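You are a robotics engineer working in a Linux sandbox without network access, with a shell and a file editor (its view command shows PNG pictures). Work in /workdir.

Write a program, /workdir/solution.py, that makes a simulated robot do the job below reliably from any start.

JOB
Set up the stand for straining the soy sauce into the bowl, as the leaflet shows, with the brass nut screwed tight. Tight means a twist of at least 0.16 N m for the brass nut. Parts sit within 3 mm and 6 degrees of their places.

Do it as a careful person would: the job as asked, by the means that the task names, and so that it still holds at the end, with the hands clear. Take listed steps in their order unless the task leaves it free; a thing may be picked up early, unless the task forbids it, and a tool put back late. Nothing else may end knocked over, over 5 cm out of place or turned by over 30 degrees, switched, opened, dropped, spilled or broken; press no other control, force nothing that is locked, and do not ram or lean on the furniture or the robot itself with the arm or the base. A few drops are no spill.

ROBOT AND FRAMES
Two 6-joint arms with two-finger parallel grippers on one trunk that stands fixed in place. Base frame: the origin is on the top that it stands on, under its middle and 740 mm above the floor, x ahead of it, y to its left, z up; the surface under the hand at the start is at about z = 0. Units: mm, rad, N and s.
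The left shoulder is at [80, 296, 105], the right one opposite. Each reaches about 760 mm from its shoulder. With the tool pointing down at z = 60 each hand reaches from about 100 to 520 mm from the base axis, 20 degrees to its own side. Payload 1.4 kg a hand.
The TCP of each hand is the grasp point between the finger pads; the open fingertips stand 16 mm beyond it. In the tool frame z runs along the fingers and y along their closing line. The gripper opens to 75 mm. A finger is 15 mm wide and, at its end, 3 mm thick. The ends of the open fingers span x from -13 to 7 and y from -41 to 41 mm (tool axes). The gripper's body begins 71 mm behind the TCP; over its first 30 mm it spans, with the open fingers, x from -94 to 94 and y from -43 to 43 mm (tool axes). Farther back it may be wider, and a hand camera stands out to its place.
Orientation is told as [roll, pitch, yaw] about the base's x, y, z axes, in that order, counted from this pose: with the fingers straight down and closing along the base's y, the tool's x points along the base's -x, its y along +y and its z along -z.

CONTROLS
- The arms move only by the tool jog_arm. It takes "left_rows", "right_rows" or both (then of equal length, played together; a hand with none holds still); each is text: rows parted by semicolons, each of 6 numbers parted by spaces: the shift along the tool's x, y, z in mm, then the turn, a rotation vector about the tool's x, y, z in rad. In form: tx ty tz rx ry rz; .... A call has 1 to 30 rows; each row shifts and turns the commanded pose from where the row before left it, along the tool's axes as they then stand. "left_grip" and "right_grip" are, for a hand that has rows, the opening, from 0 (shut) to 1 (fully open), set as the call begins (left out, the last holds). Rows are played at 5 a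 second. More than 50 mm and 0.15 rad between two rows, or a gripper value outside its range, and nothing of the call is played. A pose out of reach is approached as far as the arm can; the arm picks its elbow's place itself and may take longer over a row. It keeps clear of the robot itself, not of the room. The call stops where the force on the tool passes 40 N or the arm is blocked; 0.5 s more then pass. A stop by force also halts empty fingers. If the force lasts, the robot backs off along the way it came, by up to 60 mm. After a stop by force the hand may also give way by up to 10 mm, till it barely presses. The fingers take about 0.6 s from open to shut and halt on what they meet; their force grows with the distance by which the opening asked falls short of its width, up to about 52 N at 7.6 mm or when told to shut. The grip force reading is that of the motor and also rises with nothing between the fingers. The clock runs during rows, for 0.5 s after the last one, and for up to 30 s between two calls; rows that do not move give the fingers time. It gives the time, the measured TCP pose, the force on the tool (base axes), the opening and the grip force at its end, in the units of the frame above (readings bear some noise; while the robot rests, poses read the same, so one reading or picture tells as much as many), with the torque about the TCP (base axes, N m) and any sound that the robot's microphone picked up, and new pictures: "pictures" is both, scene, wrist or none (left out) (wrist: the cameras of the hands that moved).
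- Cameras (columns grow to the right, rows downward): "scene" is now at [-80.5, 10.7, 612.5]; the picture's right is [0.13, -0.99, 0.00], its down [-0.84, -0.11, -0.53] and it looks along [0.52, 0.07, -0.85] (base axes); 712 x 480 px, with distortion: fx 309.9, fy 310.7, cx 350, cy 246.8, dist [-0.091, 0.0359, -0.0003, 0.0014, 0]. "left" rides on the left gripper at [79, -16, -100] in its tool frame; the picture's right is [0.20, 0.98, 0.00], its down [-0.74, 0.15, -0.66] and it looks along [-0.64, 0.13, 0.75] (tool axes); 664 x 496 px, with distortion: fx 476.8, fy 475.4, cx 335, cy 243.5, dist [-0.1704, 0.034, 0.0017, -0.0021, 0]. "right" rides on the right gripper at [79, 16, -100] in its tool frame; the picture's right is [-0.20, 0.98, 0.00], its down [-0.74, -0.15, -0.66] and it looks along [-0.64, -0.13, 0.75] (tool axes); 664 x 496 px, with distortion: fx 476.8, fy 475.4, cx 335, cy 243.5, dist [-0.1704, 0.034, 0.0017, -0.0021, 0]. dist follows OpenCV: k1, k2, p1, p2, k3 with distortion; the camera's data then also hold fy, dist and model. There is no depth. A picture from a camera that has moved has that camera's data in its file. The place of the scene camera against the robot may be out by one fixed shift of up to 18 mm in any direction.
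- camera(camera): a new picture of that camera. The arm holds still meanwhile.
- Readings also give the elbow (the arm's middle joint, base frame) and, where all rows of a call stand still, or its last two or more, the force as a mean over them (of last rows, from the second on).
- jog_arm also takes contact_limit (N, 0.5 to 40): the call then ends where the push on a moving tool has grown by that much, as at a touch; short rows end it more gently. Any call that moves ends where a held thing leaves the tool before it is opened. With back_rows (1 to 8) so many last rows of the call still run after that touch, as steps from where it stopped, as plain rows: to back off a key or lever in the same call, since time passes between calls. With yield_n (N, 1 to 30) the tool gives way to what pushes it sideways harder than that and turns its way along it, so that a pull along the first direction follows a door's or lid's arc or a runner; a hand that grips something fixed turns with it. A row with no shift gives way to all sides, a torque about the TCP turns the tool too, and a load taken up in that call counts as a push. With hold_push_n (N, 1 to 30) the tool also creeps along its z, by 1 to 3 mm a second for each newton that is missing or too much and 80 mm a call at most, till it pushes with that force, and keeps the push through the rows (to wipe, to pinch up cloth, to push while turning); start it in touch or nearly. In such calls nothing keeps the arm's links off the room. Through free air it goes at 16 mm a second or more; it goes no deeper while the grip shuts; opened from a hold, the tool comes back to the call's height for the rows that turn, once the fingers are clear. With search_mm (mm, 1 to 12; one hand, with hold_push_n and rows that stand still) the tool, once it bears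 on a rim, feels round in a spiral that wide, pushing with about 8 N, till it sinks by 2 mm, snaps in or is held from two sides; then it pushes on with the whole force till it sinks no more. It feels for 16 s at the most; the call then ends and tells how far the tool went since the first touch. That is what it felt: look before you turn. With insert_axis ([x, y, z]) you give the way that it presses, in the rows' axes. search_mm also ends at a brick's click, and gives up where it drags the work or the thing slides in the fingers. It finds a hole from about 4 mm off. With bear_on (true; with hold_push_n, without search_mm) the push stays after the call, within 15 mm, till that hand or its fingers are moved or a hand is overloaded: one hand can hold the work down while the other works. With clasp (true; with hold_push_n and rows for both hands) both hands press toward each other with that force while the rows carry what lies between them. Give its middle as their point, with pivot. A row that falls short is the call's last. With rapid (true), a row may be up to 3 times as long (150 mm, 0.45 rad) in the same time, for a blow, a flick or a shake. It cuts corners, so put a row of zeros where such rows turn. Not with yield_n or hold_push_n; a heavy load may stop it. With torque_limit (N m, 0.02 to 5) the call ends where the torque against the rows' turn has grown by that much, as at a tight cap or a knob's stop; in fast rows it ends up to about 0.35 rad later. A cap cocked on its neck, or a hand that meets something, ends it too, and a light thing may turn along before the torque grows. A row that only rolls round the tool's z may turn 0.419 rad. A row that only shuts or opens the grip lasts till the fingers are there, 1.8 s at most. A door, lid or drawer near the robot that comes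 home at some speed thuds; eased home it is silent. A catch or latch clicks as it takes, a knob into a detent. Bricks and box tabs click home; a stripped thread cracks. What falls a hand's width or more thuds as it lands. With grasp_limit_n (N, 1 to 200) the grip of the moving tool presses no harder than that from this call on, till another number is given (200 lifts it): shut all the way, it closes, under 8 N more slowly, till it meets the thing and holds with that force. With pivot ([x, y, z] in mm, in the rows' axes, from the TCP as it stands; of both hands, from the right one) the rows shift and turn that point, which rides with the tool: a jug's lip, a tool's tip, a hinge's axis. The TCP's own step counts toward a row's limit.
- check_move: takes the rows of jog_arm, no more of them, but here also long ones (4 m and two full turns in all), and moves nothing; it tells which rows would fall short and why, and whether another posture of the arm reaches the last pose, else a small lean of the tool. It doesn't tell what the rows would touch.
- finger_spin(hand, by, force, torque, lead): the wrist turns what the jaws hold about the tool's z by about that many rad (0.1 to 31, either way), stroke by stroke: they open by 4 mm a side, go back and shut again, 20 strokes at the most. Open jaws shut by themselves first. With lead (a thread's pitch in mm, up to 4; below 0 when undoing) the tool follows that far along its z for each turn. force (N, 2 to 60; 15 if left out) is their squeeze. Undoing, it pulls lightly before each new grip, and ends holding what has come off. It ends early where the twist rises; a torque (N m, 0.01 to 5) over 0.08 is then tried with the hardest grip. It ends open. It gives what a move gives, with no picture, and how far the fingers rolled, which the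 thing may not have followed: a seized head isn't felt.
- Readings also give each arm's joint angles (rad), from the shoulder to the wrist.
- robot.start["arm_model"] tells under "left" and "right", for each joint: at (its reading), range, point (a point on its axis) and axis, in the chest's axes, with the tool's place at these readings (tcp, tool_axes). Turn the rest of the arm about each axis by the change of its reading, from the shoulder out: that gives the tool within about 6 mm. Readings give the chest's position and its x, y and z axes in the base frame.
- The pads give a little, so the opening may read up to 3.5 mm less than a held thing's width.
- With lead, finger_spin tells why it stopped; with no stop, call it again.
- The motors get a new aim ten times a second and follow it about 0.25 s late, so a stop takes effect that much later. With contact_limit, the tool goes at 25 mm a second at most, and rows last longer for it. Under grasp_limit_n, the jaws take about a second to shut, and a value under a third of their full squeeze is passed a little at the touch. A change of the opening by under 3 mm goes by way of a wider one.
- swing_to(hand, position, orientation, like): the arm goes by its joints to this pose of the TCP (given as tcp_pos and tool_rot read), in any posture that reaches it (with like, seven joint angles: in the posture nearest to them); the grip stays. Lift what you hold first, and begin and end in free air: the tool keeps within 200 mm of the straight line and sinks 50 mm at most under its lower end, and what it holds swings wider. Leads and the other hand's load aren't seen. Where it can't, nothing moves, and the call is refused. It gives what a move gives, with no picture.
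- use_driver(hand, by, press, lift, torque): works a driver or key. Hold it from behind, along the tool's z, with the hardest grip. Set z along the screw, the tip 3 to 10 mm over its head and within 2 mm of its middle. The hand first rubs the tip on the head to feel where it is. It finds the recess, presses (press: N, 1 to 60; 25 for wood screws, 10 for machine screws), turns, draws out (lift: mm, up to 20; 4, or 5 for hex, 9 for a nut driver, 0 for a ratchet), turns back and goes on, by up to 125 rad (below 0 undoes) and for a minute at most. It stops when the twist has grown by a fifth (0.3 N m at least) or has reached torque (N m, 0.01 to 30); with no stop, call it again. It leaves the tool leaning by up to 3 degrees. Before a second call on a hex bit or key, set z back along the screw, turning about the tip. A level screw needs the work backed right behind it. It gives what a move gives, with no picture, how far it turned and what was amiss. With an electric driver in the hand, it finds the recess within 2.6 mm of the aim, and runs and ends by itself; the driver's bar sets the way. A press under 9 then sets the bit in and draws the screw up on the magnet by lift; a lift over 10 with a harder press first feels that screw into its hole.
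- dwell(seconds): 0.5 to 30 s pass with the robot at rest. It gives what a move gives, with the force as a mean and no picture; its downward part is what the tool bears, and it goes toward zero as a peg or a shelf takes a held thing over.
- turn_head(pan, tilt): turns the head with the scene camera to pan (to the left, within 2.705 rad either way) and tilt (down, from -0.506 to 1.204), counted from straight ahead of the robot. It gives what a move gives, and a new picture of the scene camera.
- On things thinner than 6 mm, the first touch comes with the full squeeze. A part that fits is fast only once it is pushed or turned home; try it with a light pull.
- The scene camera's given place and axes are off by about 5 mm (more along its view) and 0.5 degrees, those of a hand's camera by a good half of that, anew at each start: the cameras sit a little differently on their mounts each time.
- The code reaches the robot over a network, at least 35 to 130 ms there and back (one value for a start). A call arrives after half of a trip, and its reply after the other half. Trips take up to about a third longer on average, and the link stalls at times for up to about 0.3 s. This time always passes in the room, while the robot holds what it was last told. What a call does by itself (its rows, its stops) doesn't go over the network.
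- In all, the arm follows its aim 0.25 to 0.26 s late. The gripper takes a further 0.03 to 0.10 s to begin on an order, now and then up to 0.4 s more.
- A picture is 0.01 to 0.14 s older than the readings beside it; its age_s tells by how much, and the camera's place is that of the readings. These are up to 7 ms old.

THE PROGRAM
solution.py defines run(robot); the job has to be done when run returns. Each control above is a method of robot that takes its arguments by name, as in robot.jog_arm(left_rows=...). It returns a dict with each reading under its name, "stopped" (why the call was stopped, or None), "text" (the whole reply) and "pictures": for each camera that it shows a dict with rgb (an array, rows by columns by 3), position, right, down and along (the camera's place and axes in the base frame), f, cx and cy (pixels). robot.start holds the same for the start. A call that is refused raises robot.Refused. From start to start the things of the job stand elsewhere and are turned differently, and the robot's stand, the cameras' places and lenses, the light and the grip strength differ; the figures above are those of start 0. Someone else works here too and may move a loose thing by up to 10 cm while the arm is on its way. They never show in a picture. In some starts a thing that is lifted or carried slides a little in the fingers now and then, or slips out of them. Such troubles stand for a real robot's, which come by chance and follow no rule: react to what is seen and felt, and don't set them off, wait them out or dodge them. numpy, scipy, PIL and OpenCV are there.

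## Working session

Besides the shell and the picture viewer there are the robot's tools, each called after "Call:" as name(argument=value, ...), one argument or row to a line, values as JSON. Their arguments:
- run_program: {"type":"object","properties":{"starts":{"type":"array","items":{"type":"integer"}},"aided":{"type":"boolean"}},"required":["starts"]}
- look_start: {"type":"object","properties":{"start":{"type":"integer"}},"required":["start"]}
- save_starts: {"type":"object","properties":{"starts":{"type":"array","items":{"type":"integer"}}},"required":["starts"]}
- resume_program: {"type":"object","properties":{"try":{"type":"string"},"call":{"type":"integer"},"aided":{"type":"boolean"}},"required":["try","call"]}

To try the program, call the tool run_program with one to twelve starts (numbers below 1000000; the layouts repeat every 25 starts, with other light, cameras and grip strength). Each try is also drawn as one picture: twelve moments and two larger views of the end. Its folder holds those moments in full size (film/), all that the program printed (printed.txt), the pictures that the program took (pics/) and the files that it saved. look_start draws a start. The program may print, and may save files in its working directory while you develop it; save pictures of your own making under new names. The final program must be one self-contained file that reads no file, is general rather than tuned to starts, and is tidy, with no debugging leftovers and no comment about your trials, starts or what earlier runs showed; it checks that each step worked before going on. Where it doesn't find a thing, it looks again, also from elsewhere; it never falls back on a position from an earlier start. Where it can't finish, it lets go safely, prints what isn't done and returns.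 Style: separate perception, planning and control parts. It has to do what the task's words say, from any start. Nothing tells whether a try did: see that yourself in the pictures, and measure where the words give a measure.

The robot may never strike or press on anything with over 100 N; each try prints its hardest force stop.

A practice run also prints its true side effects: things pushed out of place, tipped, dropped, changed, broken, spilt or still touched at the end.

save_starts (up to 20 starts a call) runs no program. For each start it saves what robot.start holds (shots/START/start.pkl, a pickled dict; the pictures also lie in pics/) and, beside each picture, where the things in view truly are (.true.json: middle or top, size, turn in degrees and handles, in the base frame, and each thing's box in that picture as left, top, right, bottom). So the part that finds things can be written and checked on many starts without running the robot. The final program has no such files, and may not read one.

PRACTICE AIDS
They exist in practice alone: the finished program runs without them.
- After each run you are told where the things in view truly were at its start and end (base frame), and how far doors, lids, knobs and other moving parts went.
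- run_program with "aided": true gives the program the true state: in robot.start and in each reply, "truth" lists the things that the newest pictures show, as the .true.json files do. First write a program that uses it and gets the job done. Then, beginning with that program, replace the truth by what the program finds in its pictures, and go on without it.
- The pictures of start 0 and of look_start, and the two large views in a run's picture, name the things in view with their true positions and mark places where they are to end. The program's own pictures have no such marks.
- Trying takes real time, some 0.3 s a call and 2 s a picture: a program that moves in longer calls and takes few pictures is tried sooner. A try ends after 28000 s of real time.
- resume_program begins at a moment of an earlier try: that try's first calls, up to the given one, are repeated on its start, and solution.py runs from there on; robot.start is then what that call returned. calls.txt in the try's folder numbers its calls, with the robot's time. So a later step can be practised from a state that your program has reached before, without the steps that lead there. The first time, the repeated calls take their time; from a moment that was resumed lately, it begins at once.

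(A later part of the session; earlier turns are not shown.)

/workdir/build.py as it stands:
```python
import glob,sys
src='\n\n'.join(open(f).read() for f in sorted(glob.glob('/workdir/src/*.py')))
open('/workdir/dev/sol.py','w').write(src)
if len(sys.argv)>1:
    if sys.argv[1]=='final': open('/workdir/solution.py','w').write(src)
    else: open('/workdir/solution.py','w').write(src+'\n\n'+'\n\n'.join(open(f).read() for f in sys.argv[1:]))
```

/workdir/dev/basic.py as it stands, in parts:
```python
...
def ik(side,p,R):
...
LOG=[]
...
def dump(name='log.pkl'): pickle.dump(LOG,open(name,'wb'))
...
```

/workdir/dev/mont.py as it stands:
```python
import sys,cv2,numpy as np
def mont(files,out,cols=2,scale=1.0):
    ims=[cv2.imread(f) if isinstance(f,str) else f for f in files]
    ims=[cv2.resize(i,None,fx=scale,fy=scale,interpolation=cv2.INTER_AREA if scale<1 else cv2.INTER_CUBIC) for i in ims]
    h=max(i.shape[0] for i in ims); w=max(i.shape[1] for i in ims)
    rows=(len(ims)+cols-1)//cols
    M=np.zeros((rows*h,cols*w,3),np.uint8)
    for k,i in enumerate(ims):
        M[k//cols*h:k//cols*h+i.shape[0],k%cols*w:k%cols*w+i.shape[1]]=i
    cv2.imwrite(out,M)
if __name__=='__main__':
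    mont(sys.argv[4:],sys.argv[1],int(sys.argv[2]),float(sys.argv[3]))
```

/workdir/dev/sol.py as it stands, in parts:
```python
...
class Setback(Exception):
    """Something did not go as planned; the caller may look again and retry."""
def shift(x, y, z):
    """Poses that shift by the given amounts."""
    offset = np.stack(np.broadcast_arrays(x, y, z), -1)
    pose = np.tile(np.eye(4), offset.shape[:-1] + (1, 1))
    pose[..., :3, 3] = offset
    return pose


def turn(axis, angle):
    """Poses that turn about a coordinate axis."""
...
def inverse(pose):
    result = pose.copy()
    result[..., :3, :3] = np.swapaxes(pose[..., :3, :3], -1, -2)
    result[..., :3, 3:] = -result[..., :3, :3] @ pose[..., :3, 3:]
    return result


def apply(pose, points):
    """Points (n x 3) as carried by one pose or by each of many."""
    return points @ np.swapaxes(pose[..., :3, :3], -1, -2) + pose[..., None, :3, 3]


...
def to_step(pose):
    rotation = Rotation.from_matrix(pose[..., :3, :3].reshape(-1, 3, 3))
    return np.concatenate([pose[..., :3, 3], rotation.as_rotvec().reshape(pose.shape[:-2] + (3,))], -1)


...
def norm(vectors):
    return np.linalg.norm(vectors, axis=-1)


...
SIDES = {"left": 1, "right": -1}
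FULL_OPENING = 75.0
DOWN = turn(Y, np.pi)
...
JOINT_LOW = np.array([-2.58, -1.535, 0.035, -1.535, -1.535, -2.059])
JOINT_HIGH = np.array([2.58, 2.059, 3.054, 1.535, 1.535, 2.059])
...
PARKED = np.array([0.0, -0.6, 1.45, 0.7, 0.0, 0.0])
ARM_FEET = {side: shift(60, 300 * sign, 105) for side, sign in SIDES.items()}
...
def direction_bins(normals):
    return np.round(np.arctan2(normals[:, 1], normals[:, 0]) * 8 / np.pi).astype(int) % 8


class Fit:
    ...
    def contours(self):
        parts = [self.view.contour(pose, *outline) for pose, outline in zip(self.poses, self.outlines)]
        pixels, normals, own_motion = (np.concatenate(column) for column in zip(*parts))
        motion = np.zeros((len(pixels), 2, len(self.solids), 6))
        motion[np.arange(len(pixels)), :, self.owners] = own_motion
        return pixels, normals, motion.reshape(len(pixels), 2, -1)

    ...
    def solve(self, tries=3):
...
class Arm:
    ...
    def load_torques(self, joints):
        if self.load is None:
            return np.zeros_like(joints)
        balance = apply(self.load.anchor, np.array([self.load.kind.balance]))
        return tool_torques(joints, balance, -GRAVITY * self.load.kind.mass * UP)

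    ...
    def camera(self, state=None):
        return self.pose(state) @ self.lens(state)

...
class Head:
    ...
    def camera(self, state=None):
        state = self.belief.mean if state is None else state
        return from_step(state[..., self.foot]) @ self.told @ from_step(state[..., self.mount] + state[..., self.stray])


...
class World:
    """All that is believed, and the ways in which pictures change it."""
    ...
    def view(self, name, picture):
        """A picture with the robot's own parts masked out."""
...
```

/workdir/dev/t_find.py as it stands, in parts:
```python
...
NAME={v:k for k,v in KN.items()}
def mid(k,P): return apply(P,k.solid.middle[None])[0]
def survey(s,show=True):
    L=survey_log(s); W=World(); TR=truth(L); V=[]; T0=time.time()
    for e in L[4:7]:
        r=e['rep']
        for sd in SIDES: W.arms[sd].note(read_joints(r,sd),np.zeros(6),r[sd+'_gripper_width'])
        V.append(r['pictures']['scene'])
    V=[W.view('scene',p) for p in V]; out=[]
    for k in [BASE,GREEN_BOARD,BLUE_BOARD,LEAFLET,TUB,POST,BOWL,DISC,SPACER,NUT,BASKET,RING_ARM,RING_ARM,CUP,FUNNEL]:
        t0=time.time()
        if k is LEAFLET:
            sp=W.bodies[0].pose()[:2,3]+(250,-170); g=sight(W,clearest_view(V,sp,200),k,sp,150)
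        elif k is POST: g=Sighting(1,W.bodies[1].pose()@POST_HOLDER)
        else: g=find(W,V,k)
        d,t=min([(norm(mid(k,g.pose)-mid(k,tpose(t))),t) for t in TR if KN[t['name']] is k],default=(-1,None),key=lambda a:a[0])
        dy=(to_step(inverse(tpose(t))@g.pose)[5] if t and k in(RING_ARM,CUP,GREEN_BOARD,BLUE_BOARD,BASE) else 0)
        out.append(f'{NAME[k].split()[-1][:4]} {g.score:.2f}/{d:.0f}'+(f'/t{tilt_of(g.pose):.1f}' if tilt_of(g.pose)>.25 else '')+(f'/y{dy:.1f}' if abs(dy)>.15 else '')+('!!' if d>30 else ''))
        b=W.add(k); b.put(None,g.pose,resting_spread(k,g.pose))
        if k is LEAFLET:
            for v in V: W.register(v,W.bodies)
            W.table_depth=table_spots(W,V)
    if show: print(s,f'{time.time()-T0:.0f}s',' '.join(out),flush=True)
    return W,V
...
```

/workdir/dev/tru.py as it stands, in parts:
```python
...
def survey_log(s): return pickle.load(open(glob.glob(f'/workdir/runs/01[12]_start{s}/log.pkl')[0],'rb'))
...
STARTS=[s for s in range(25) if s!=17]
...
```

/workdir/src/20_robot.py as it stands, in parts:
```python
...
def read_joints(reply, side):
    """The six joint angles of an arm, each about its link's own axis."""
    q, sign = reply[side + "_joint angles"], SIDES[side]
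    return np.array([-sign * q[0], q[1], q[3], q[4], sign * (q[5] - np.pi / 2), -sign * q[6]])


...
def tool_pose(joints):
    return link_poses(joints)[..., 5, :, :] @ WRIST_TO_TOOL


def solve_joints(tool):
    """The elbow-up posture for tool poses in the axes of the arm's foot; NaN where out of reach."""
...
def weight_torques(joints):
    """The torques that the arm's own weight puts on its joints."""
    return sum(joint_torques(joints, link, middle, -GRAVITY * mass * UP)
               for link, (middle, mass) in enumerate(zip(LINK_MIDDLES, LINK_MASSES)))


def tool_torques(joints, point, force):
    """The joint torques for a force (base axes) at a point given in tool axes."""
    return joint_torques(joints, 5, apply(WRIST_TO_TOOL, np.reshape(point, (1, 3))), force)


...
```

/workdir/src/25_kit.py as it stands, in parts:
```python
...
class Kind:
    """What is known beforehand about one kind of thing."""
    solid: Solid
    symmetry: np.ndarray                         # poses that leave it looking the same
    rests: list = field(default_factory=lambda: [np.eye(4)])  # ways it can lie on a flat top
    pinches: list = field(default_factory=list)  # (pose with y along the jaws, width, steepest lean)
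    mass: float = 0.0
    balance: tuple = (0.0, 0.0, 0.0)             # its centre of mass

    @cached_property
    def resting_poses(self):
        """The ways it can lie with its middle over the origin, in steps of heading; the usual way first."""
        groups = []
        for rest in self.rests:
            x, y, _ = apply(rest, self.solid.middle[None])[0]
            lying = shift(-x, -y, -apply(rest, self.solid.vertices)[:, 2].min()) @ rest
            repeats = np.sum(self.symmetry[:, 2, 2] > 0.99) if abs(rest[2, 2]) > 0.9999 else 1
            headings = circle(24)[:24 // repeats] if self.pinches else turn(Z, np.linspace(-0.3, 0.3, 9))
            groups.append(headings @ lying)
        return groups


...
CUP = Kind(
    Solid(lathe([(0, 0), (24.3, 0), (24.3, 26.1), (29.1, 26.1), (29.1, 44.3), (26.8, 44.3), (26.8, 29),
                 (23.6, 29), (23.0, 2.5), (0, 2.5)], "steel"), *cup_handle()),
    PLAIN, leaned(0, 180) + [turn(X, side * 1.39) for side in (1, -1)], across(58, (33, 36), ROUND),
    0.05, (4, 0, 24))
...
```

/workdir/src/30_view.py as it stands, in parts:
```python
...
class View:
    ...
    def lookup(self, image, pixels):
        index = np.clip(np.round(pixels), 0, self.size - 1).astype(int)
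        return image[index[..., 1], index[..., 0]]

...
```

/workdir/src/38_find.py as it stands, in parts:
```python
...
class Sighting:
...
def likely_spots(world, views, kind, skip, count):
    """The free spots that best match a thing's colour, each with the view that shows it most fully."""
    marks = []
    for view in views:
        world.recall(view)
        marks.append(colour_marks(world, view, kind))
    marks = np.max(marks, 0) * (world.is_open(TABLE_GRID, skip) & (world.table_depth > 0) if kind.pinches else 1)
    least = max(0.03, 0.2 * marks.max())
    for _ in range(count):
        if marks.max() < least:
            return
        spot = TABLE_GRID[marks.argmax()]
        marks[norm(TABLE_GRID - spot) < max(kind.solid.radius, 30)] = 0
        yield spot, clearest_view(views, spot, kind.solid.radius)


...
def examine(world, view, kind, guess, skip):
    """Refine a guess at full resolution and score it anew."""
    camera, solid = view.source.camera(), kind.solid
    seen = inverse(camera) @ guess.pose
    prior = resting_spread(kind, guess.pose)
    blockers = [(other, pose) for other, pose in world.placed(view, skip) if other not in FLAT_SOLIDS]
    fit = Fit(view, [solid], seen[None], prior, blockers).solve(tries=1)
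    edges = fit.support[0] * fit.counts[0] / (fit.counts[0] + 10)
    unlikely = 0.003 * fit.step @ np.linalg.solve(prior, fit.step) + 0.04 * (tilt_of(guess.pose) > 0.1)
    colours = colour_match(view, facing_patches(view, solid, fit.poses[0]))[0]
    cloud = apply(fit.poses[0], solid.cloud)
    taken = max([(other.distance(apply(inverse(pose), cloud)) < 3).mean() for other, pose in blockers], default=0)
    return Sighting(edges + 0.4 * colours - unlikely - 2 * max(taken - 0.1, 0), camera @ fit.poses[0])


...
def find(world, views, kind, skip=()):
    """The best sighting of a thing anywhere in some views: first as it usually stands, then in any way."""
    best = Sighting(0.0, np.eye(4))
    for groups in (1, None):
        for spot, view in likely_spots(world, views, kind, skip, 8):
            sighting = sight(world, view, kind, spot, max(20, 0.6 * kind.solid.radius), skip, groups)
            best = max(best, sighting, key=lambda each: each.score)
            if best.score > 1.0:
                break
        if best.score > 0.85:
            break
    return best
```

View /workdir/view/m1.png

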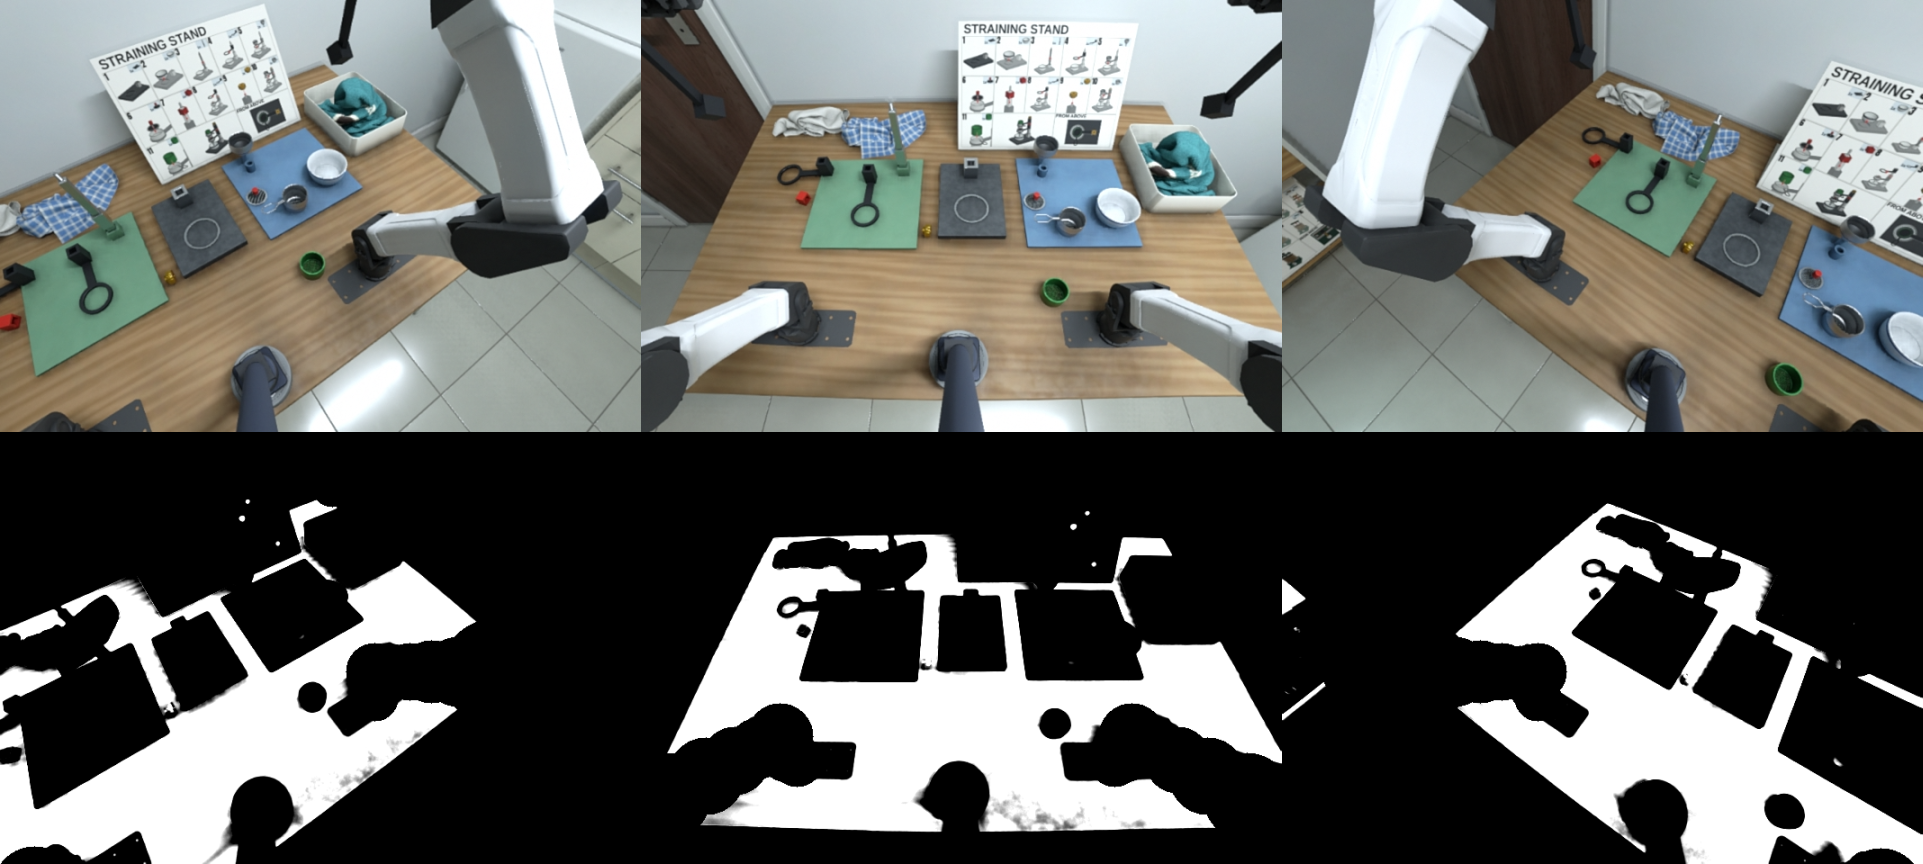

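```bash
cd /workdir; python3 - <<'E'
s=open('src/38_find.py').read()
s=s.replace("    least = max(0.03, 0.2 * marks.max())\n","").replace("marks.max() < least","marks.max() < 0.02")
s=s.replace('''    edges = fit.support[0] * fit.counts[0] / (fit.counts[0] + 10)
''','''    if fit.counts[0] < 12:
        return Sighting(0.0, guess.pose)
    pixels, normals, _ = fit.contours()
    standout = view.lookup(view.edge_maps, pixels)[np.arange(len(pixels)), direction_bins(normals)].mean()
    edges = (0.6 * fit.support[0] + 1.4 * standout) * fit.counts[0] / (fit.counts[0] + 10)
''')
open('src/38_find.py','w').write(s)
E
python3 build.py; cd dev; sed -i 's/BOWL,DISC,SPACER,NUT/BOWL,SPACER,DISC,NUT/' t_find.py; export OMP_NUM_THREADS=1 OPENBLAS_NUM_THREADS=1; (python3 t_find.py 0 1 2 3 4 5 6 7 8 9 10 11 > /tmp/a.txt &  python3 t_find.py 12 13 14 15 16 18 19 20 21 22 23 24 > /tmp/b.txt; wait); cat /tmp/a.txt /tmp/b.txt | sed 's/base.*post 1.00\/[0-9]*//'
```

```text
0 8s  bowl 1.37/8 spac 1.12/5 disc 1.00/9 nut 0.96/6 bask 1.18/6 arm 1.42/5 arm 1.22/11 cup 1.15/6 funn 0.94/13
1 9s  bowl 1.27/13 spac 1.28/15 disc 1.43/12 nut 1.10/13 bask 1.17/15 arm 1.47/14 arm 1.24/13 cup 1.19/13 funn 0.94/14
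2 10s  bowl 1.26/16 spac 0.97/19 disc 1.30/18 nut 1.32/16 bask 1.20/19 arm 1.40/17 arm 1.45/18 cup 1.17/15 funn 1.06/28
3 8s  bowl 1.20/7 spac 1.09/7 disc 1.47/5 nut 1.08/7 bask 1.13/11/t0.3 arm 1.24/14 arm 1.44/7 cup 1.03/6 funn 0.88/11
4 13s  bowl 1.25/12 spac 0.94/12 disc 1.51/10 nut 1.22/7 bask 1.23/12 arm 1.43/7 arm 1.30/7 cup 1.06/168/y2.9!! funn 0.88/289/t1.1!!
5 9s  bowl 1.36/9 spac 0.92/13 disc 1.26/11 nut 0.96/16 bask 1.28/10 arm 1.11/18 arm 1.44/14 cup 1.05/58/y-2.3!! funn 1.13/13
6 13s  bowl 1.25/9 spac 1.17/10 disc 1.27/10 nut 1.20/9 bask 1.26/11 arm 1.35/15 arm 1.19/10 cup 0.93/48/y2.4!! funn 1.12/9
7 12s  bowl 1.32/7 spac 1.12/5 disc 1.41/7 nut 0.93/6 bask 1.12/11/t0.3 arm 1.40/5 arm 1.15/5 cup 1.14/7 funn 0.77/991/t1.2!!
8 13s  bowl 1.23/6 spac 1.23/6 disc 1.16/6 nut 1.15/5 bask 1.14/7 arm 1.34/5 arm 1.43/5 cup 0.98/308/y2.7!! funn 0.88/240/t1.1!!
9 11s  bowl 1.18/13 spac 1.11/11 disc 1.41/14 nut 1.20/11 bask 1.14/14 arm 1.40/9 arm 1.38/9 cup 0.99/14 funn 1.02/15
10 12s  bowl 1.24/8 spac 0.94/9 disc 1.00/9 nut 1.28/8 bask 1.18/9 arm 1.22/8 arm 1.44/7 cup 0.99/11 funn 0.95/12
11 18s  bowl 1.20/11 spac 0.91/11 disc 1.40/12 nut 1.23/11 bask 1.18/18 arm 1.31/9 arm 1.27/9 cup 0.94/17 funn 0.86/83/t1.2!!
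12 10s  bowl 1.27/8 spac 0.98/11 disc 0.97/12 nut 1.13/9 bask 1.17/11 arm 1.40/7 arm 1.25/8 cup 1.04/8 funn 0.81/21
13 8s  bowl 1.06/11 spac 1.14/9 disc 1.16/7 nut 1.21/7 bask 1.11/7 arm 1.34/8 arm 1.41/7 cup 1.04/12 funn 0.95/7
14 21s  bowl 1.19/16 spac 1.01/14 disc 1.08/12 nut 1.17/16 bask 1.20/13 arm 1.39/15 arm 0.98/14 cup 0.94/167/y-2.2!! funn 0.88/146/t1.1!!
15 9s  bowl 1.35/6 spac 1.22/6 disc 1.26/8 nut 1.26/6 bask 1.23/10 arm 1.43/5 arm 1.16/6 cup 1.23/7/t0.3 funn 0.92/7
16 8s  bowl 1.30/6 spac 1.16/6 disc 1.38/8 nut 1.14/5 bask 1.20/11 arm 1.35/5 arm 1.37/5 cup 1.04/9 funn 1.02/16
18 12s  bowl 1.20/6 spac 1.11/8 disc 1.18/5 nut 1.23/6 bask 1.22/5 arm 1.28/11 arm 1.41/9 cup 0.95/416/y1.2!! funn 0.93/5
19 13s  bowl 1.10/12 spac 1.00/14 disc 1.02/14 nut 1.29/13 bask 1.04/13 arm 1.33/14 arm 1.40/14 cup 0.97/16 funn 0.91/17
20 7s  bowl 1.28/8 spac 1.22/6 disc 1.47/8 nut 1.27/5 bask 1.20/9 arm 1.29/4 arm 1.40/8 cup 1.27/16 funn 1.06/16
21 11s  bowl 1.23/5 spac 1.21/7 disc 1.21/8 nut 1.35/6 bask 1.20/8 arm 1.29/7 arm 1.41/8 cup 1.08/8 funn 0.96/7
22 8s  bowl 1.31/7 spac 1.13/11 disc 1.51/5 nut 1.20/11 bask 1.27/9 arm 1.44/11 arm 1.20/14 cup 1.10/6 funn 1.09/11
23 10s  bowl 1.26/11 spac 0.97/11 disc 1.34/9 nut 1.03/12 bask 1.16/11 arm 1.30/12 arm 1.38/11 cup 1.06/11 funn 0.86/10
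24 14s  bowl 1.32/14 spac 0.92/17 disc 1.13/20 nut 0.70/17/t1.6 bask 1.27/15 arm 1.16/13 arm 1.38/15 cup 0.97/68/y-2.6!! funn 1.02/26
```

```bash
cd /workdir; python3 - <<'E'
s=open('src/25_kit.py').read()
s=s.replace("x, y, _ = apply(rest, self.solid.middle[None])[0]","x, y, _ = self.centre(rest)")
s=s.replace('''    @cached_property
    def resting_poses(self):
        """The ways it can lie with its middle over''','''    def centre(self, pose):
        return apply(pose, np.array([self.balance], float))[..., 0, :]

    @cached_property
    def resting_poses(self):
        """The ways it can lie with its centre over''')
open('src/25_kit.py','w').write(s)
s=open('src/38_find.py').read()
s=s.replace("max(20, 0.6 * kind.solid.radius)","max(20, 0.6 * kind.solid.radius * (kind is not CUP))")
open('src/38_find.py','w').write(s)
E
python3 build.py; cd dev; sed -i 's/RING_ARM,CUP,FUNNEL\]/RING_ARM,FUNNEL,CUP]/; s/return apply(P,k.solid.middle\[None\])\[0\]/return k.centre(P)/' t_find.py; export OMP_NUM_THREADS=1 OPENBLAS_NUM_THREADS=1; (python3 t_find.py 0 1 2 3 4 5 6 7 8 9 10 11 > /tmp/a.txt &  python3 t_find.py 12 13 14 15 16 18 19 20 21 22 23 24 > /tmp/b.txt; wait); cat /tmp/a.txt /tmp/b.txt | sed 's/base.*bask [0-9./t]*//'
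```

```text
0 10s  arm 1.42/5 arm 1.24/13 funn 1.01/224!! cup 1.02/7
1 12s  arm 1.47/14 arm 1.21/15 funn 1.05/260!! cup 1.02/13
2 14s  arm 1.40/18 arm 1.45/18 funn 1.06/269!! cup 0.99/320/y2.2!!
3 10s  arm 1.20/9 arm 1.44/5 funn 0.89/168!! cup 0.99/7/y0.2
4 12s  arm 1.43/6 arm 1.29/5 funn 1.26/9 cup 0.96/12
5 8s  arm 1.13/19 arm 1.44/14 funn 1.13/13 cup 1.20/17
6 9s  arm 1.35/15 arm 1.19/10 funn 1.12/10 cup 1.02/8
7 11s  arm 1.42/4 arm 1.14/4 funn 1.01/311!! cup 0.89/8
8 11s  arm 1.34/6 arm 1.43/5 funn 0.99/7 cup 0.96/8
9 9s  arm 1.40/8 arm 1.38/8 funn 1.08/16 cup 0.99/10
10 9s  arm 1.43/8 arm 1.23/8 funn 0.93/12 cup 0.92/12
11 11s  arm 1.31/10 arm 1.31/9 funn 0.94/222!! cup 0.87/254/y-1.0!!
12 14s  arm 1.40/8 arm 1.27/8 funn 0.95/316/t0.3!! cup 0.93/9
13 12s  arm 1.35/8 arm 1.40/7 funn 0.97/251!! cup 0.90/9
14 15s  arm 1.44/16 arm 0.97/16 funn 1.03/11 cup 1.03/130/y-2.2!!
15 10s  arm 1.43/5 arm 1.17/5 funn 1.08/232!! cup 0.97/11
16 10s  arm 1.37/5 arm 1.37/5 funn 1.04/17 cup 1.04/9
18 11s  arm 1.29/12 arm 1.40/10 funn 0.89/5 cup 0.87/390/y1.2!!
19 12s  arm 1.27/14 arm 1.42/13 funn 0.93/18 cup 0.96/16
20 8s  arm 1.31/5 arm 1.37/4 funn 1.07/286!! cup 1.04/306!!
21 12s  arm 1.29/4 arm 1.40/5 funn 0.99/267!! cup 0.95/296/y2.2!!
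22 7s  arm 1.45/12 arm 1.22/14 funn 1.01/204!! cup 1.06/8
23 11s  arm 1.31/12 arm 1.38/12 funn 0.92/296!! cup 0.86/305/y0.5!!
24 10s  arm 1.16/17 arm 1.37/18 funn 1.09/31!! cup 0.96/21
```

```bash
cd /workdir/dev; cat > t_fr.py <<'E'
from tru import *
import basic as B
rows={s:[] for s in SIDES}
L=pickle.load(open('/workdir/runs/008_start0/log.pkl','rb')); prev={}
for e in L:
    if 'cmd' not in e: continue
    s=e['side']; c=B.ik(s,*e['cmd']); q=read_joints(e['rep'],s)
    if s in prev: rows[s].append((c,q,q-prev[s]))
    prev[s]=q
for s in SIDES:
    c,q,d=map(np.array,zip(*rows[s])); tau=weight_torques(q); print(s,len(c))
    for j in range(6):
        k=abs(d[:,j])>.04; sg=np.sign(d[k,j]); A=np.c_[sg,sg*abs(tau[k,j]),np.ones(k.sum()),tau[k,j]]; y=(c-q)[k,j]*1e3
        x=np.linalg.solve(A.T@A+1e-3*np.eye(4),A.T@y); print(j+1,k.sum(),x,'rms',np.std(y-A@x).round(1),'tau',tau[k,j].min().round(2),tau[k,j].max().round(2))
# survey: first moves over starts
D=[]
for s in STARTS:
    L=survey_log(s)
    D.append([[(B.ik(sd,*L[i]['cmd'][sd])-read_joints(L[i]['rep'],sd))*1e3 for i in (1,2)] for sd in SIDES])
D=np.array(D); print(D.mean(0)); print(D.std(0))
print([L[i]['rep']['text'] for i in (2,)])
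E
python3 t_fr.py
```

```text
left 48
1 40 [9.027 0.    0.414 0.   ] rms 2.9 tau 0.0 0.0
2 42 [ 4.347  2.18  -0.595 -0.465] rms 3.1 tau 0.27 9.11
3 46 [ -1.695   3.224 -11.798   2.273] rms 4.5 tau 4.32 6.07
4 39 [ 4.893 15.555  0.745 -2.278] rms 5.8 tau -0.33 1.54
5 44 [15.108 -3.013  0.468 -8.266] rms 5.6 tau -0.4 0.58
6 47 [ 16.637 111.16    1.756 169.968] rms 10.6 tau -0.02 0.02
right 47
1 42 [ 6.638  0.    -2.196  0.   ] rms 3.2 tau 0.0 0.0
2 45 [ 8.329  1.266  8.009 -0.759] rms 4.0 tau 0.73 11.25
3 41 [-1.161  3.471  5.205 -2.244] rms 6.8 tau 4.19 5.93
4 39 [ 9.205 13.107  1.127  1.683] rms 6.1 tau -0.41 1.54
5 43 [15.039 13.478  0.863 13.871] rms 4.1 tau -0.36 0.51
6 45 [  21.488 -106.291    0.936  -66.174] rms 9.6 tau -0.03 0.02
[[[  1.542  -1.5     5.917  -2.667  -1.125   0.25 ]
  [  1.542  -2.042   6.958 -22.375   0.838   6.292]]

 [[  0.292   0.417   0.5     1.333  -1.875   1.208]
  [  1.25   -1.792   9.667 -21.125  -5.546  -5.917]]]
[[[ 5.204  4.83   9.482  9.664  5.158  3.608]
  [11.456  5.119 13.972  7.554 12.565  4.945]]

 [[ 4.108  5.751 13.763 12.044  5.74   3.697]
  [ 9.854  4.301  7.977  4.799 12.063  6.812]]]
["t: 5.0\nleft_tcp_pos: [311.4, 297.6, 489.6]\nleft_tool_rot: [-2.475, -1.559, 2.468]\nleft_force: [-0.5, 0.2, 4.0]\nleft_mean force: [-0.13, -1.3, 4.08]\nleft_moment: [-0.07, 0.11, -0.04]\nleft_gripper_width: 74.8\nleft_gripper_force: 0.2\nleft_joint angles: [0.01, -0.604, 0.0, 1.438, 0.73, 1.576, 0.007]\nleft_elbow: [-69.6, 302.8, 321.4]\nright_tcp_pos: [313.1, -299.3, 490.0]\nright_tool_rot: [2.304, -1.553, -2.304]\nright_force: [-0.2, -3.2, 4.5]\nright_mean force: [-0.21, -2.41, 4.19]\nright_moment: [0.02, 0.13, 0.07]\nright_gripper_width: 75.1\nright_gripper_force: 0.0\nright_joint angles: [0.005, -0.602, 0.0, 1.438, 0.723, 1.576, 0.012]\nright_elbow: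 [-70.5, -299.3, 322.9]\nleft joints allow a turn about the tool's z of: [1.92, -1.92]\nright joints allow a turn about the tool's z of: [1.92, -1.92]\nchest position: [-0.1, -0.1, 105.0]\nchest axes: [[1.0, 0.0, 0.0], [0.0, 1.0, 0.0], [0.0, 0.0, 1.0]]\nhead pan, tilt: [0.019, 0.953]"]
```

```bash
cd /workdir; cat > src/50_control.py <<'E'
# =============================================================================
# Control: soft joints with friction
# =============================================================================

STIFFNESS = np.array([80.0, 80.0, 80.0, 10.0, 10.0, 10.0])                # N m / rad
DRY_FRICTION = np.array([0.007, 0.006, 0.004, 0.007, 0.011, 0.012])       # rad of lag
LOAD_FRICTION = np.array([0.0, 0.0017, 0.0022, 0.010, 0.005, 0.0])        # rad of lag per N m carried
ROW_LIMIT = np.array([48.0, 0.145])                                       # mm and rad a row


def step_sizes(joints):
    """The shift and the turn of the tool between successive postures."""
    poses = tool_pose(joints)
    return norm(to_step(inverse(poses[:-1]) @ poses[1:]).reshape(-1, 2, 3))


def paced(corners, pace, eased=True):
    """Postures along a path of straight joint moves, one for each row; pace is a share of the top speed."""
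    share = np.linspace(0, 1, 12, endpoint=False)[:, None]
    dense = np.vstack([a + (b - a) * share for a, b in zip(corners, corners[1:])] + [corners[-1]])
    time = np.r_[0, np.cumsum((step_sizes(dense) / (pace * ROW_LIMIT)).max(1) + 1e-9)]
    rows = np.ones(int(np.ceil(time[-1])))
    if eased:
        rows = np.r_[0.5, rows[1:], 0.6, 0.3, 0.1]
    marks = np.cumsum(rows) / rows.sum() * time[-1]
    return np.stack([np.interp(marks, time, column) for column in dense.T], 1)


class Hand:
    """Drives one arm: leads each joint by its friction and its load, so that it comes to rest where wanted."""

    def __init__(self, rig, arm):
        self.rig, self.arm, self.side = rig, arm, arm.side
        self.command = read_joints(rig.reply, self.side)
        self.way = np.zeros(6)
        self.learnt = np.zeros((2, 6))

    def note(self, reply):
        joints = read_joints(reply, self.side)
        lag = np.clip((joints - self.command) / self.friction(joints), -1, 1)
        self.arm.note(joints, lag, reply[self.side + "_gripper_width"])

    def friction(self, joints):
        return DRY_FRICTION + LOAD_FRICTION * abs(weight_torques(joints))

    def commands_for(self, path, force, twist):
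        """Joint commands that follow a path while the tool pushes with a force and a twist about the vertical."""
        ways = []
        for change in np.diff(np.vstack([self.arm.joints, path]), axis=0):
            self.way = np.where(abs(change) > 0.0008, np.sign(change), self.way)
            ways.append(self.way)
        ways = np.array(ways)
        torques = tool_torques(path, np.zeros(3), force) - self.arm.load_torques(path)
        return path + ways * self.friction(path) + np.where(ways > 0, *self.learnt) + torques / STIFFNESS

    def rows_for(self, commands):
        """The rows of jog_arm for joint commands, split where they are too long, and the command after each."""
        corners = np.vstack([self.command, commands])
        splits = np.ceil((step_sizes(corners) / ROW_LIMIT).max(1) + 1e-6).astype(int)
        commands = np.vstack([np.linspace(a, b, n + 1)[1:] for a, b, n in zip(corners, corners[1:], splits)])
        poses = tool_pose(np.vstack([self.command, commands]))
        return [" ".join(f"{value:.5f}" for value in row) for row in to_step(inverse(poses[:-1]) @ poses[1:])], commands

    def send(self, commands, opening=None, **options):
        rows, commands = self.rows_for(commands)
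        if opening is not None:
            options[self.side + "_grip"] = float(np.clip(opening / FULL_OPENING, 0, 1))
        for first in range(0, len(rows), 30):
            self.command = commands[first:first + 30][-1]
            reply = self.rig.call("jog_arm", **{self.side + "_rows": ";".join(rows[first:first + 30])}, **options)
            if reply["stopped"]:
                self.resync()
                raise Setback(f"the {self.side} arm was stopped: {reply['stopped']}")

    def resync(self):
        """Command the arm to where it stands, so that the command is known again."""
        reply = self.rig.reply
        self.command, self.way = self.arm.joints, np.zeros(6)
        pose = ARM_FEET[self.side] @ tool_pose(self.command) @ inverse(DOWN)
        self.rig.call("swing_to", hand=self.side, position=pose[:3, 3].tolist(),
                      orientation=Rotation.from_matrix(pose[:3, :3]).as_euler("xyz").tolist(),
                      like=reply[self.side + "_joint angles"])

    def follow(self, path, force=np.zeros(3), twist=0.0, **options):
        self.send(self.commands_for(path, force, twist), **options)


class Rig:
    """The robot's controls; every reply is passed on to the world's beliefs."""

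    def __init__(self, robot, world):
        self.robot, self.world, self.reply = robot, world, robot.start
        self.hands = {side: Hand(self, arm) for side, arm in world.arms.items()}
        for hand in self.hands.values():
            hand.note(self.reply)

    def call(self, control, **arguments):
        reply = getattr(self.robot, control)(**arguments)
        if "left_joint angles" in reply:
            self.reply = reply
            for hand in self.hands.values():
                hand.note(reply)
        return reply

    def picture(self, name):
        return self.world.view(name, self.call("camera", camera=name)["pictures"][name])
E
cat > dev/x_ctl.py <<'E'
import pickle
np.set_printoptions(precision=1,suppress=True,linewidth=170)
def run(robot):
    W=World(); R=Rig(robot,W); LOG=[]; rng=np.random.default_rng(0)
    def rec(h,tag,target,before): LOG.append(dict(tag=tag,side=h.side,cmd=h.command.copy(),q=h.arm.joints.copy(),target=target,before=before,way=h.way.copy(),F=R.reply[h.side+'_force'],t=R.reply['t'])); pickle.dump(LOG,open('ctl.pkl','wb'))
    for h in R.hands.values():
        q=h.arm.joints; t=R.reply['t']; h.resync(); print('sync',R.reply['t']-t,(h.arm.joints-q)*1e3,R.reply['stopped']); 
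    print(R.reply['text'])
    print(robot.check_move(left_rows='0 0 0 0 0 0')['text']); r=robot.camera(camera='left'); print(list(r),r['text'])
    for h in R.hands.values():
        q=h.arm.joints; h.follow(paced([q,q-[0,.6,0,0,0,0],PARKED],.9))
    h=R.hands['right']
    def T(p,az,tilt): return shift(*p)@turn(Z,az)@turn(Y,-tilt)@DOWN
    ik=lambda P: solve_joints(inverse(ARM_FEET[h.side])@P)
    n=0
    while n<14:
        P=T((rng.uniform(250,430),rng.uniform(-400,-60),rng.uniform(190,260)),rng.uniform(-.8,1.2),rng.uniform(.3,.9)); q=ik(P); q2=ik(shift(0,0,30)@P)
        if not(np.all(np.minimum(q,q2)>JOINT_LOW+.1) and np.all(np.maximum(q,q2)<JOINT_HIGH-.1) and q2[2]>.6): continue
        n+=1; b=h.arm.joints; h.follow(paced([b,q2],.8)); rec(h,'far',q2,b)
        for d in (20,10,5,0):
            b=h.arm.joints; q=ik(shift(0,0,d)@P); h.follow(paced([b,q],.12,False)); rec(h,'down',q,b)
        for k in range(3):
            b=h.arm.joints; P=shift(*rng.normal(size=3)*1.5)@P; q=ik(P); h.follow(np.array([q,q])); rec(h,'small',q,b)
        b=h.arm.joints; R.call('dwell',seconds=1); rec(h,'dwell',q,b)
        if n%5==0:
            b=h.arm.joints; t=R.reply['t']; c=h.command; h.resync(); rec(h,'sync',b,b); print('sync',R.reply['t']-t,(h.arm.joints-b)*1e3,(c-b)*1e3)
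E
python3 build.py dev/x_ctl.py
```

```text
(no output)
```

Call:
run_program(
  starts=[0,26,28],
)

```text
start 0: the program ran to its end; ended at 158 s after 134 calls; force stops 0; side effects: none; picture: runs/013_start0/film.png
truly, at the start (base frame, mm): catch bowl middle [133.0, -111.0, 21.0], turned -105.0 degrees; square post middle [450.0, 235.0, 113.0], turned -90.0 degrees; ring arm middle [359.0, 466.0, 29.0], turned 22.0 degrees; steel funnel middle [465.0, -66.0, 47.0], turned 143.0 degrees; gauze disc middle [451.0, -296.0, 24.0], turned 18.0 degrees; red spacer middle [496.0, 170.0, 10.0], turned -70.0 degrees; ring arm middle [363.0, 315.0, 30.0], turned -90.0 degrees; strainer cup middle [280.0, -116.0, 30.0], turned 90.0 degrees; seed basket middle [240.0, -355.0, 17.0], turned -18.0 degrees; brass nut middle [240.0, 325.0, 17.0], turned 39.0 degrees; teal t-shirt middle [437.0, -435.0, 41.0]; blue board middle [365.0, -180.0, 16.0], turned -90.0 degrees; green board middle [365.0, 320.0, 17.0], turned -90.0 degrees; washing tub middle [445.0, -440.0, 35.0], turned 0.0 degrees; slate base middle [360.0, 70.0, 30.0], turned -90.0 degrees; blue straining cloth middle [591.0, 332.0, 15.0]
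truly, at the end (base frame, mm): catch bowl middle [133.0, -111.0, 21.0], turned -105.0 degrees; square post middle [450.0, 235.0, 113.0], turned -90.0 degrees; ring arm middle [359.0, 466.0, 29.0], turned 22.0 degrees; steel funnel middle [465.0, -66.0, 47.0], turned 143.0 degrees; gauze disc middle [451.0, -296.0, 24.0], turned 18.0 degrees; red spacer middle [496.0, 170.0, 10.0], turned -70.0 degrees; ring arm middle [363.0, 315.0, 30.0], turned -90.0 degrees; strainer cup middle [280.0, -116.0, 30.0], turned 90.0 degrees; seed basket middle [240.0, -355.0, 17.0], turned -18.0 degrees; brass nut middle [240.0, 325.0, 17.0], turned 39.0 degrees; blue board middle [365.0, -180.0, 16.0], turned -90.0 degrees; slate base middle [360.0, 70.0, 30.0], turned -90.0 degrees; straining stand leaflet middle [620.0, -120.0, 133.0], turned -90.0 degrees; teal t-shirt middle [437.0, -435.0, 41.0]; washing tub middle [445.0, -440.0, 35.0], turned 0.0 degrees
sync 0.8 [ 0.  0.  2. -1.  0.  0.] None
sync 0.8 [0. 0. 0. 0. 0. 0.] None
t: 1.6
left_tcp_pos: [388.0, 221.5, 147.7]
left_tool_rot: [-0.012, -0.009, -0.004]
left_force: [-0.3, 0.0, -0.6]
left_moment: [-0.02, 0.01, 0.01]
left_gripper_width: 75.1
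left_gripper_force: 0.1
left_joint angles: [0.204, 0.426, 0.0, 1.215, 1.491, 1.56, 0.201]
left_elbow: [186.9, 273.2, 342.3]
right_tcp_pos: [398.2, -294.2, 124.9]
right_tool_rot: [0.01, 0.009, -0.005]
right_force: [-0.5, -0.2, 0.2]
right_moment: [-0.03, 0.0, 0.0]
right_gripper_width: 75.0
right_gripper_force: 0.0
right_joint angles: [0.01, 0.442, 0.0, 1.285, 1.422, 1.56, 0.016]
right_elbow: [192.2, -299.1, 344.9]
chest position: [0.1, 0.0, 104.9]
chest axes: [[1.0, 0.0, 0.0], [0.0, 1.0, 0.0], [0.0, 0.0, 1.0]]
head pan, tilt: [0.134, 1.014]
every row is in reach
['stopped', 'text', 'taken', 'pictures'] taken
sync 0.8000000000000043 [2. 0. 0. 0. 0. 1.] [ -4.3 -15.9 -16.1 -20.7   8.5  -8.8]
sync 0.7000000000000028 [ 2.  0.  0. -2. -2.  2.] [ -3.8  12.2 -21.   15.6   3.4  -9.1]

start 26: the program ran to its end; ended at 161 s after 134 calls; force stops 0; side effects: none; picture: runs/013_start26/film.png
truly, at the start (base frame, mm): catch bowl middle [444.0, -259.0, 29.0], turned 75.0 degrees; square post middle [450.0, 235.0, 113.0], turned -90.0 degrees; ring arm middle [402.0, 458.0, 30.0], turned 128.0 degrees; steel funnel middle [459.0, -71.0, 47.0], turned -145.0 degrees; gauze disc middle [248.0, -290.0, 24.0], turned 37.0 degrees; red spacer middle [219.0, 100.0, 10.0], turned -72.0 degrees; ring arm middle [363.0, 315.0, 30.0], turned -90.0 degrees; strainer cup middle [196.0, -151.0, 22.0], turned -148.0 degrees; seed basket middle [469.0, -157.0, 25.0], turned -88.0 degrees; brass nut middle [397.0, 179.0, 12.0], turned 39.0 degrees; green board middle [365.0, 320.0, 17.0], turned -90.0 degrees; teal t-shirt middle [437.0, -435.0, 41.0]; blue board middle [369.0, -177.0, 16.0], turned -92.0 degrees; washing tub middle [445.0, -440.0, 35.0], turned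 0.0 degrees; slate base middle [360.0, 70.0, 30.0], turned -90.0 degrees; straining stand leaflet middle [620.0, -120.0, 133.0], turned -90.0 degrees
truly, at the end (base frame, mm): catch bowl middle [444.0, -259.0, 29.0], turned 75.0 degrees; square post middle [450.0, 235.0, 113.0], turned -90.0 degrees; ring arm middle [402.0, 458.0, 30.0], turned 128.0 degrees; steel funnel middle [459.0, -71.0, 47.0], turned -145.0 degrees; gauze disc middle [248.0, -290.0, 24.0], turned 37.0 degrees; red spacer middle [219.0, 100.0, 10.0], turned -72.0 degrees; ring arm middle [363.0, 315.0, 30.0], turned -90.0 degrees; strainer cup middle [196.0, -151.0, 22.0], turned -148.0 degrees; seed basket middle [469.0, -157.0, 25.0], turned -88.0 degrees; brass nut middle [397.0, 179.0, 12.0], turned 39.0 degrees; blue board middle [369.0, -177.0, 16.0], turned -92.0 degrees; straining stand leaflet middle [620.0, -120.0, 133.0], turned -90.0 degrees; slate base middle [360.0, 70.0, 30.0], turned -90.0 degrees; teal t-shirt middle [437.0, -435.0, 41.0]; washing tub middle [445.0, -440.0, 35.0], turned 0.0 degrees
sync 0.8 [-2.  0.  0.  0.  0.  0.] None
sync 0.8 [0. 0. 0. 0. 0. 0.] None
t: 1.6
left_tcp_pos: [306.0, 294.5, 127.0]
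left_tool_rot: [-0.012, 0.002, 0.004]
left_force: [-0.1, -1.1, 0.1]
left_moment: [0.0, 0.01, 0.0]
left_gripper_width: 75.0
left_gripper_force: 0.0
left_joint angles: [0.012, 0.07, 0.0, 1.747, 1.328, 1.559, 0.016]
left_elbow: [98.7, 297.3, 367.1]
right_tcp_pos: [398.4, -295.6, 124.0]
right_tool_rot: [0.01, 0.01, 0.018]
right_force: [0.3, 0.9, 0.2]
right_moment: [0.01, -0.03, -0.01]
right_gripper_width: 75.0
right_gripper_force: 0.1
right_joint angles: [0.009, 0.445, 0.0, 1.285, 1.422, 1.56, -0.009]
right_elbow: [194.1, -300.4, 340.8]
chest position: [-0.0, 0.2, 105.0]
chest axes: [[1.0, 0.0, 0.0], [0.0, 1.0, 0.0], [0.0, 0.0, 1.0]]
head pan, tilt: [0.173, 0.925]
every row is in reach
['stopped', 'text', 'taken', 'pictures'] taken
sync 0.7000000000000028 [ 1.  0. -2.  1.  0.  1.] [ -8.3  12.  -13.1 -20.7  10.5 -15.8]
sync 0.7999999999999972 [2. 0. 0. 0. 0. 0.] [-10.8  12.2 -26.   21.6  12.4 -18.1]

start 28: the program ran to its end; ended at 156 s after 134 calls; force stops 0; side effects: none; picture: runs/013_start28/film.png
truly, at the start (base frame, mm): catch bowl middle [426.0, -319.0, 29.0], turned 39.0 degrees; square post middle [441.0, 139.0, 113.0], turned -86.0 degrees; ring arm middle [378.0, 360.0, 29.0], turned 103.0 degrees; steel funnel middle [454.0, -182.0, 47.0], turned -175.0 degrees; gauze disc middle [159.0, -139.0, 16.0], turned 32.0 degrees; red spacer middle [215.0, -15.0, 10.0], turned 13.0 degrees; ring arm middle [348.0, 213.0, 30.0], turned -86.0 degrees; strainer cup middle [303.0, -243.0, 30.0], turned -103.0 degrees; seed basket middle [221.0, -403.0, 22.0], turned -164.0 degrees; brass nut middle [369.0, 101.0, 17.0], turned -119.0 degrees; blue board middle [365.0, -280.0, 16.0], turned -90.0 degrees; green board middle [350.0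, 218.0, 17.0], turned -86.0 degrees; blue straining cloth middle [591.0, 232.0, 15.0]; straining stand leaflet middle [620.0, -220.0, 133.0], turned -90.0 degrees; teal t-shirt middle [437.0, -535.0, 41.0]; washing tub middle [445.0, -540.0, 35.0], turned 0.0 degrees
truly, at the end (base frame, mm): catch bowl middle [426.0, -319.0, 29.0], turned 39.0 degrees; square post middle [441.0, 139.0, 113.0], turned -86.0 degrees; ring arm middle [378.0, 360.0, 29.0], turned 103.0 degrees; steel funnel middle [454.0, -182.0, 47.0], turned -175.0 degrees; gauze disc middle [159.0, -139.0, 16.0], turned 32.0 degrees; red spacer middle [215.0, -15.0, 10.0], turned 13.0 degrees; ring arm middle [348.0, 213.0, 30.0], turned -86.0 degrees; strainer cup middle [303.0, -243.0, 30.0], turned -103.0 degrees; seed basket middle [221.0, -403.0, 22.0], turned -164.0 degrees; brass nut middle [369.0, 101.0, 17.0], turned -119.0 degrees; slate base middle [360.0, -30.0, 30.0], turned -90.0 degrees; straining stand leaflet middle [620.0, -220.0, 133.0], turned -90.0 degrees; blue board middle [365.0, -280.0, 16.0], turned -90.0 degrees; green board middle [350.0, 218.0, 17.0], turned -86.0 degrees; blue straining cloth middle [591.0, 232.0, 15.0]
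sync 1.3 [0. 0. 0. 0. 0. 0.] None
sync 0.7 [0. 0. 0. 0. 0. 0.] None
t: 2.0
left_tcp_pos: [397.8, 293.4, 118.2]
left_tool_rot: [-0.011, 0.002, 0.003]
left_force: [0.6, 1.0, 0.4]
left_moment: [-0.01, 0.01, 0.01]
left_gripper_width: 74.9
left_gripper_force: 0.0
left_joint angles: [0.012, 0.433, 0.0, 1.325, 1.388, 1.56, 0.016]
left_elbow: [190.1, 296.4, 346.4]
right_tcp_pos: [398.2, -293.4, 125.5]
right_tool_rot: [0.014, 0.009, -0.004]
right_force: [-0.5, 0.3, 0.8]
right_moment: [-0.02, 0.02, -0.02]
right_gripper_width: 75.1
right_gripper_force: 0.2
right_joint angles: [0.01, 0.442, 0.0, 1.285, 1.424, 1.557, 0.014]
right_elbow: [196.0, -299.9, 342.7]
chest position: [0.0, -0.2, 105.0]
chest axes: [[1.0, 0.0, 0.0], [0.0, 1.0, 0.0], [0.0, 0.0, 1.0]]
head pan, tilt: [-0.049, 0.955]
every row is in reach
['stopped', 'text', 'taken', 'pictures'] taken
sync 0.7999999999999972 [0. 0. 0. 0. 0. 2.] [ -6.3  21.  -23.1  13.3  10.5  -9.8]
sync 0.6999999999999886 [0. 0. 0. 0. 0. 0.] [ -7.8   7.2 -16.   15.6   8.4 -11.1]
```

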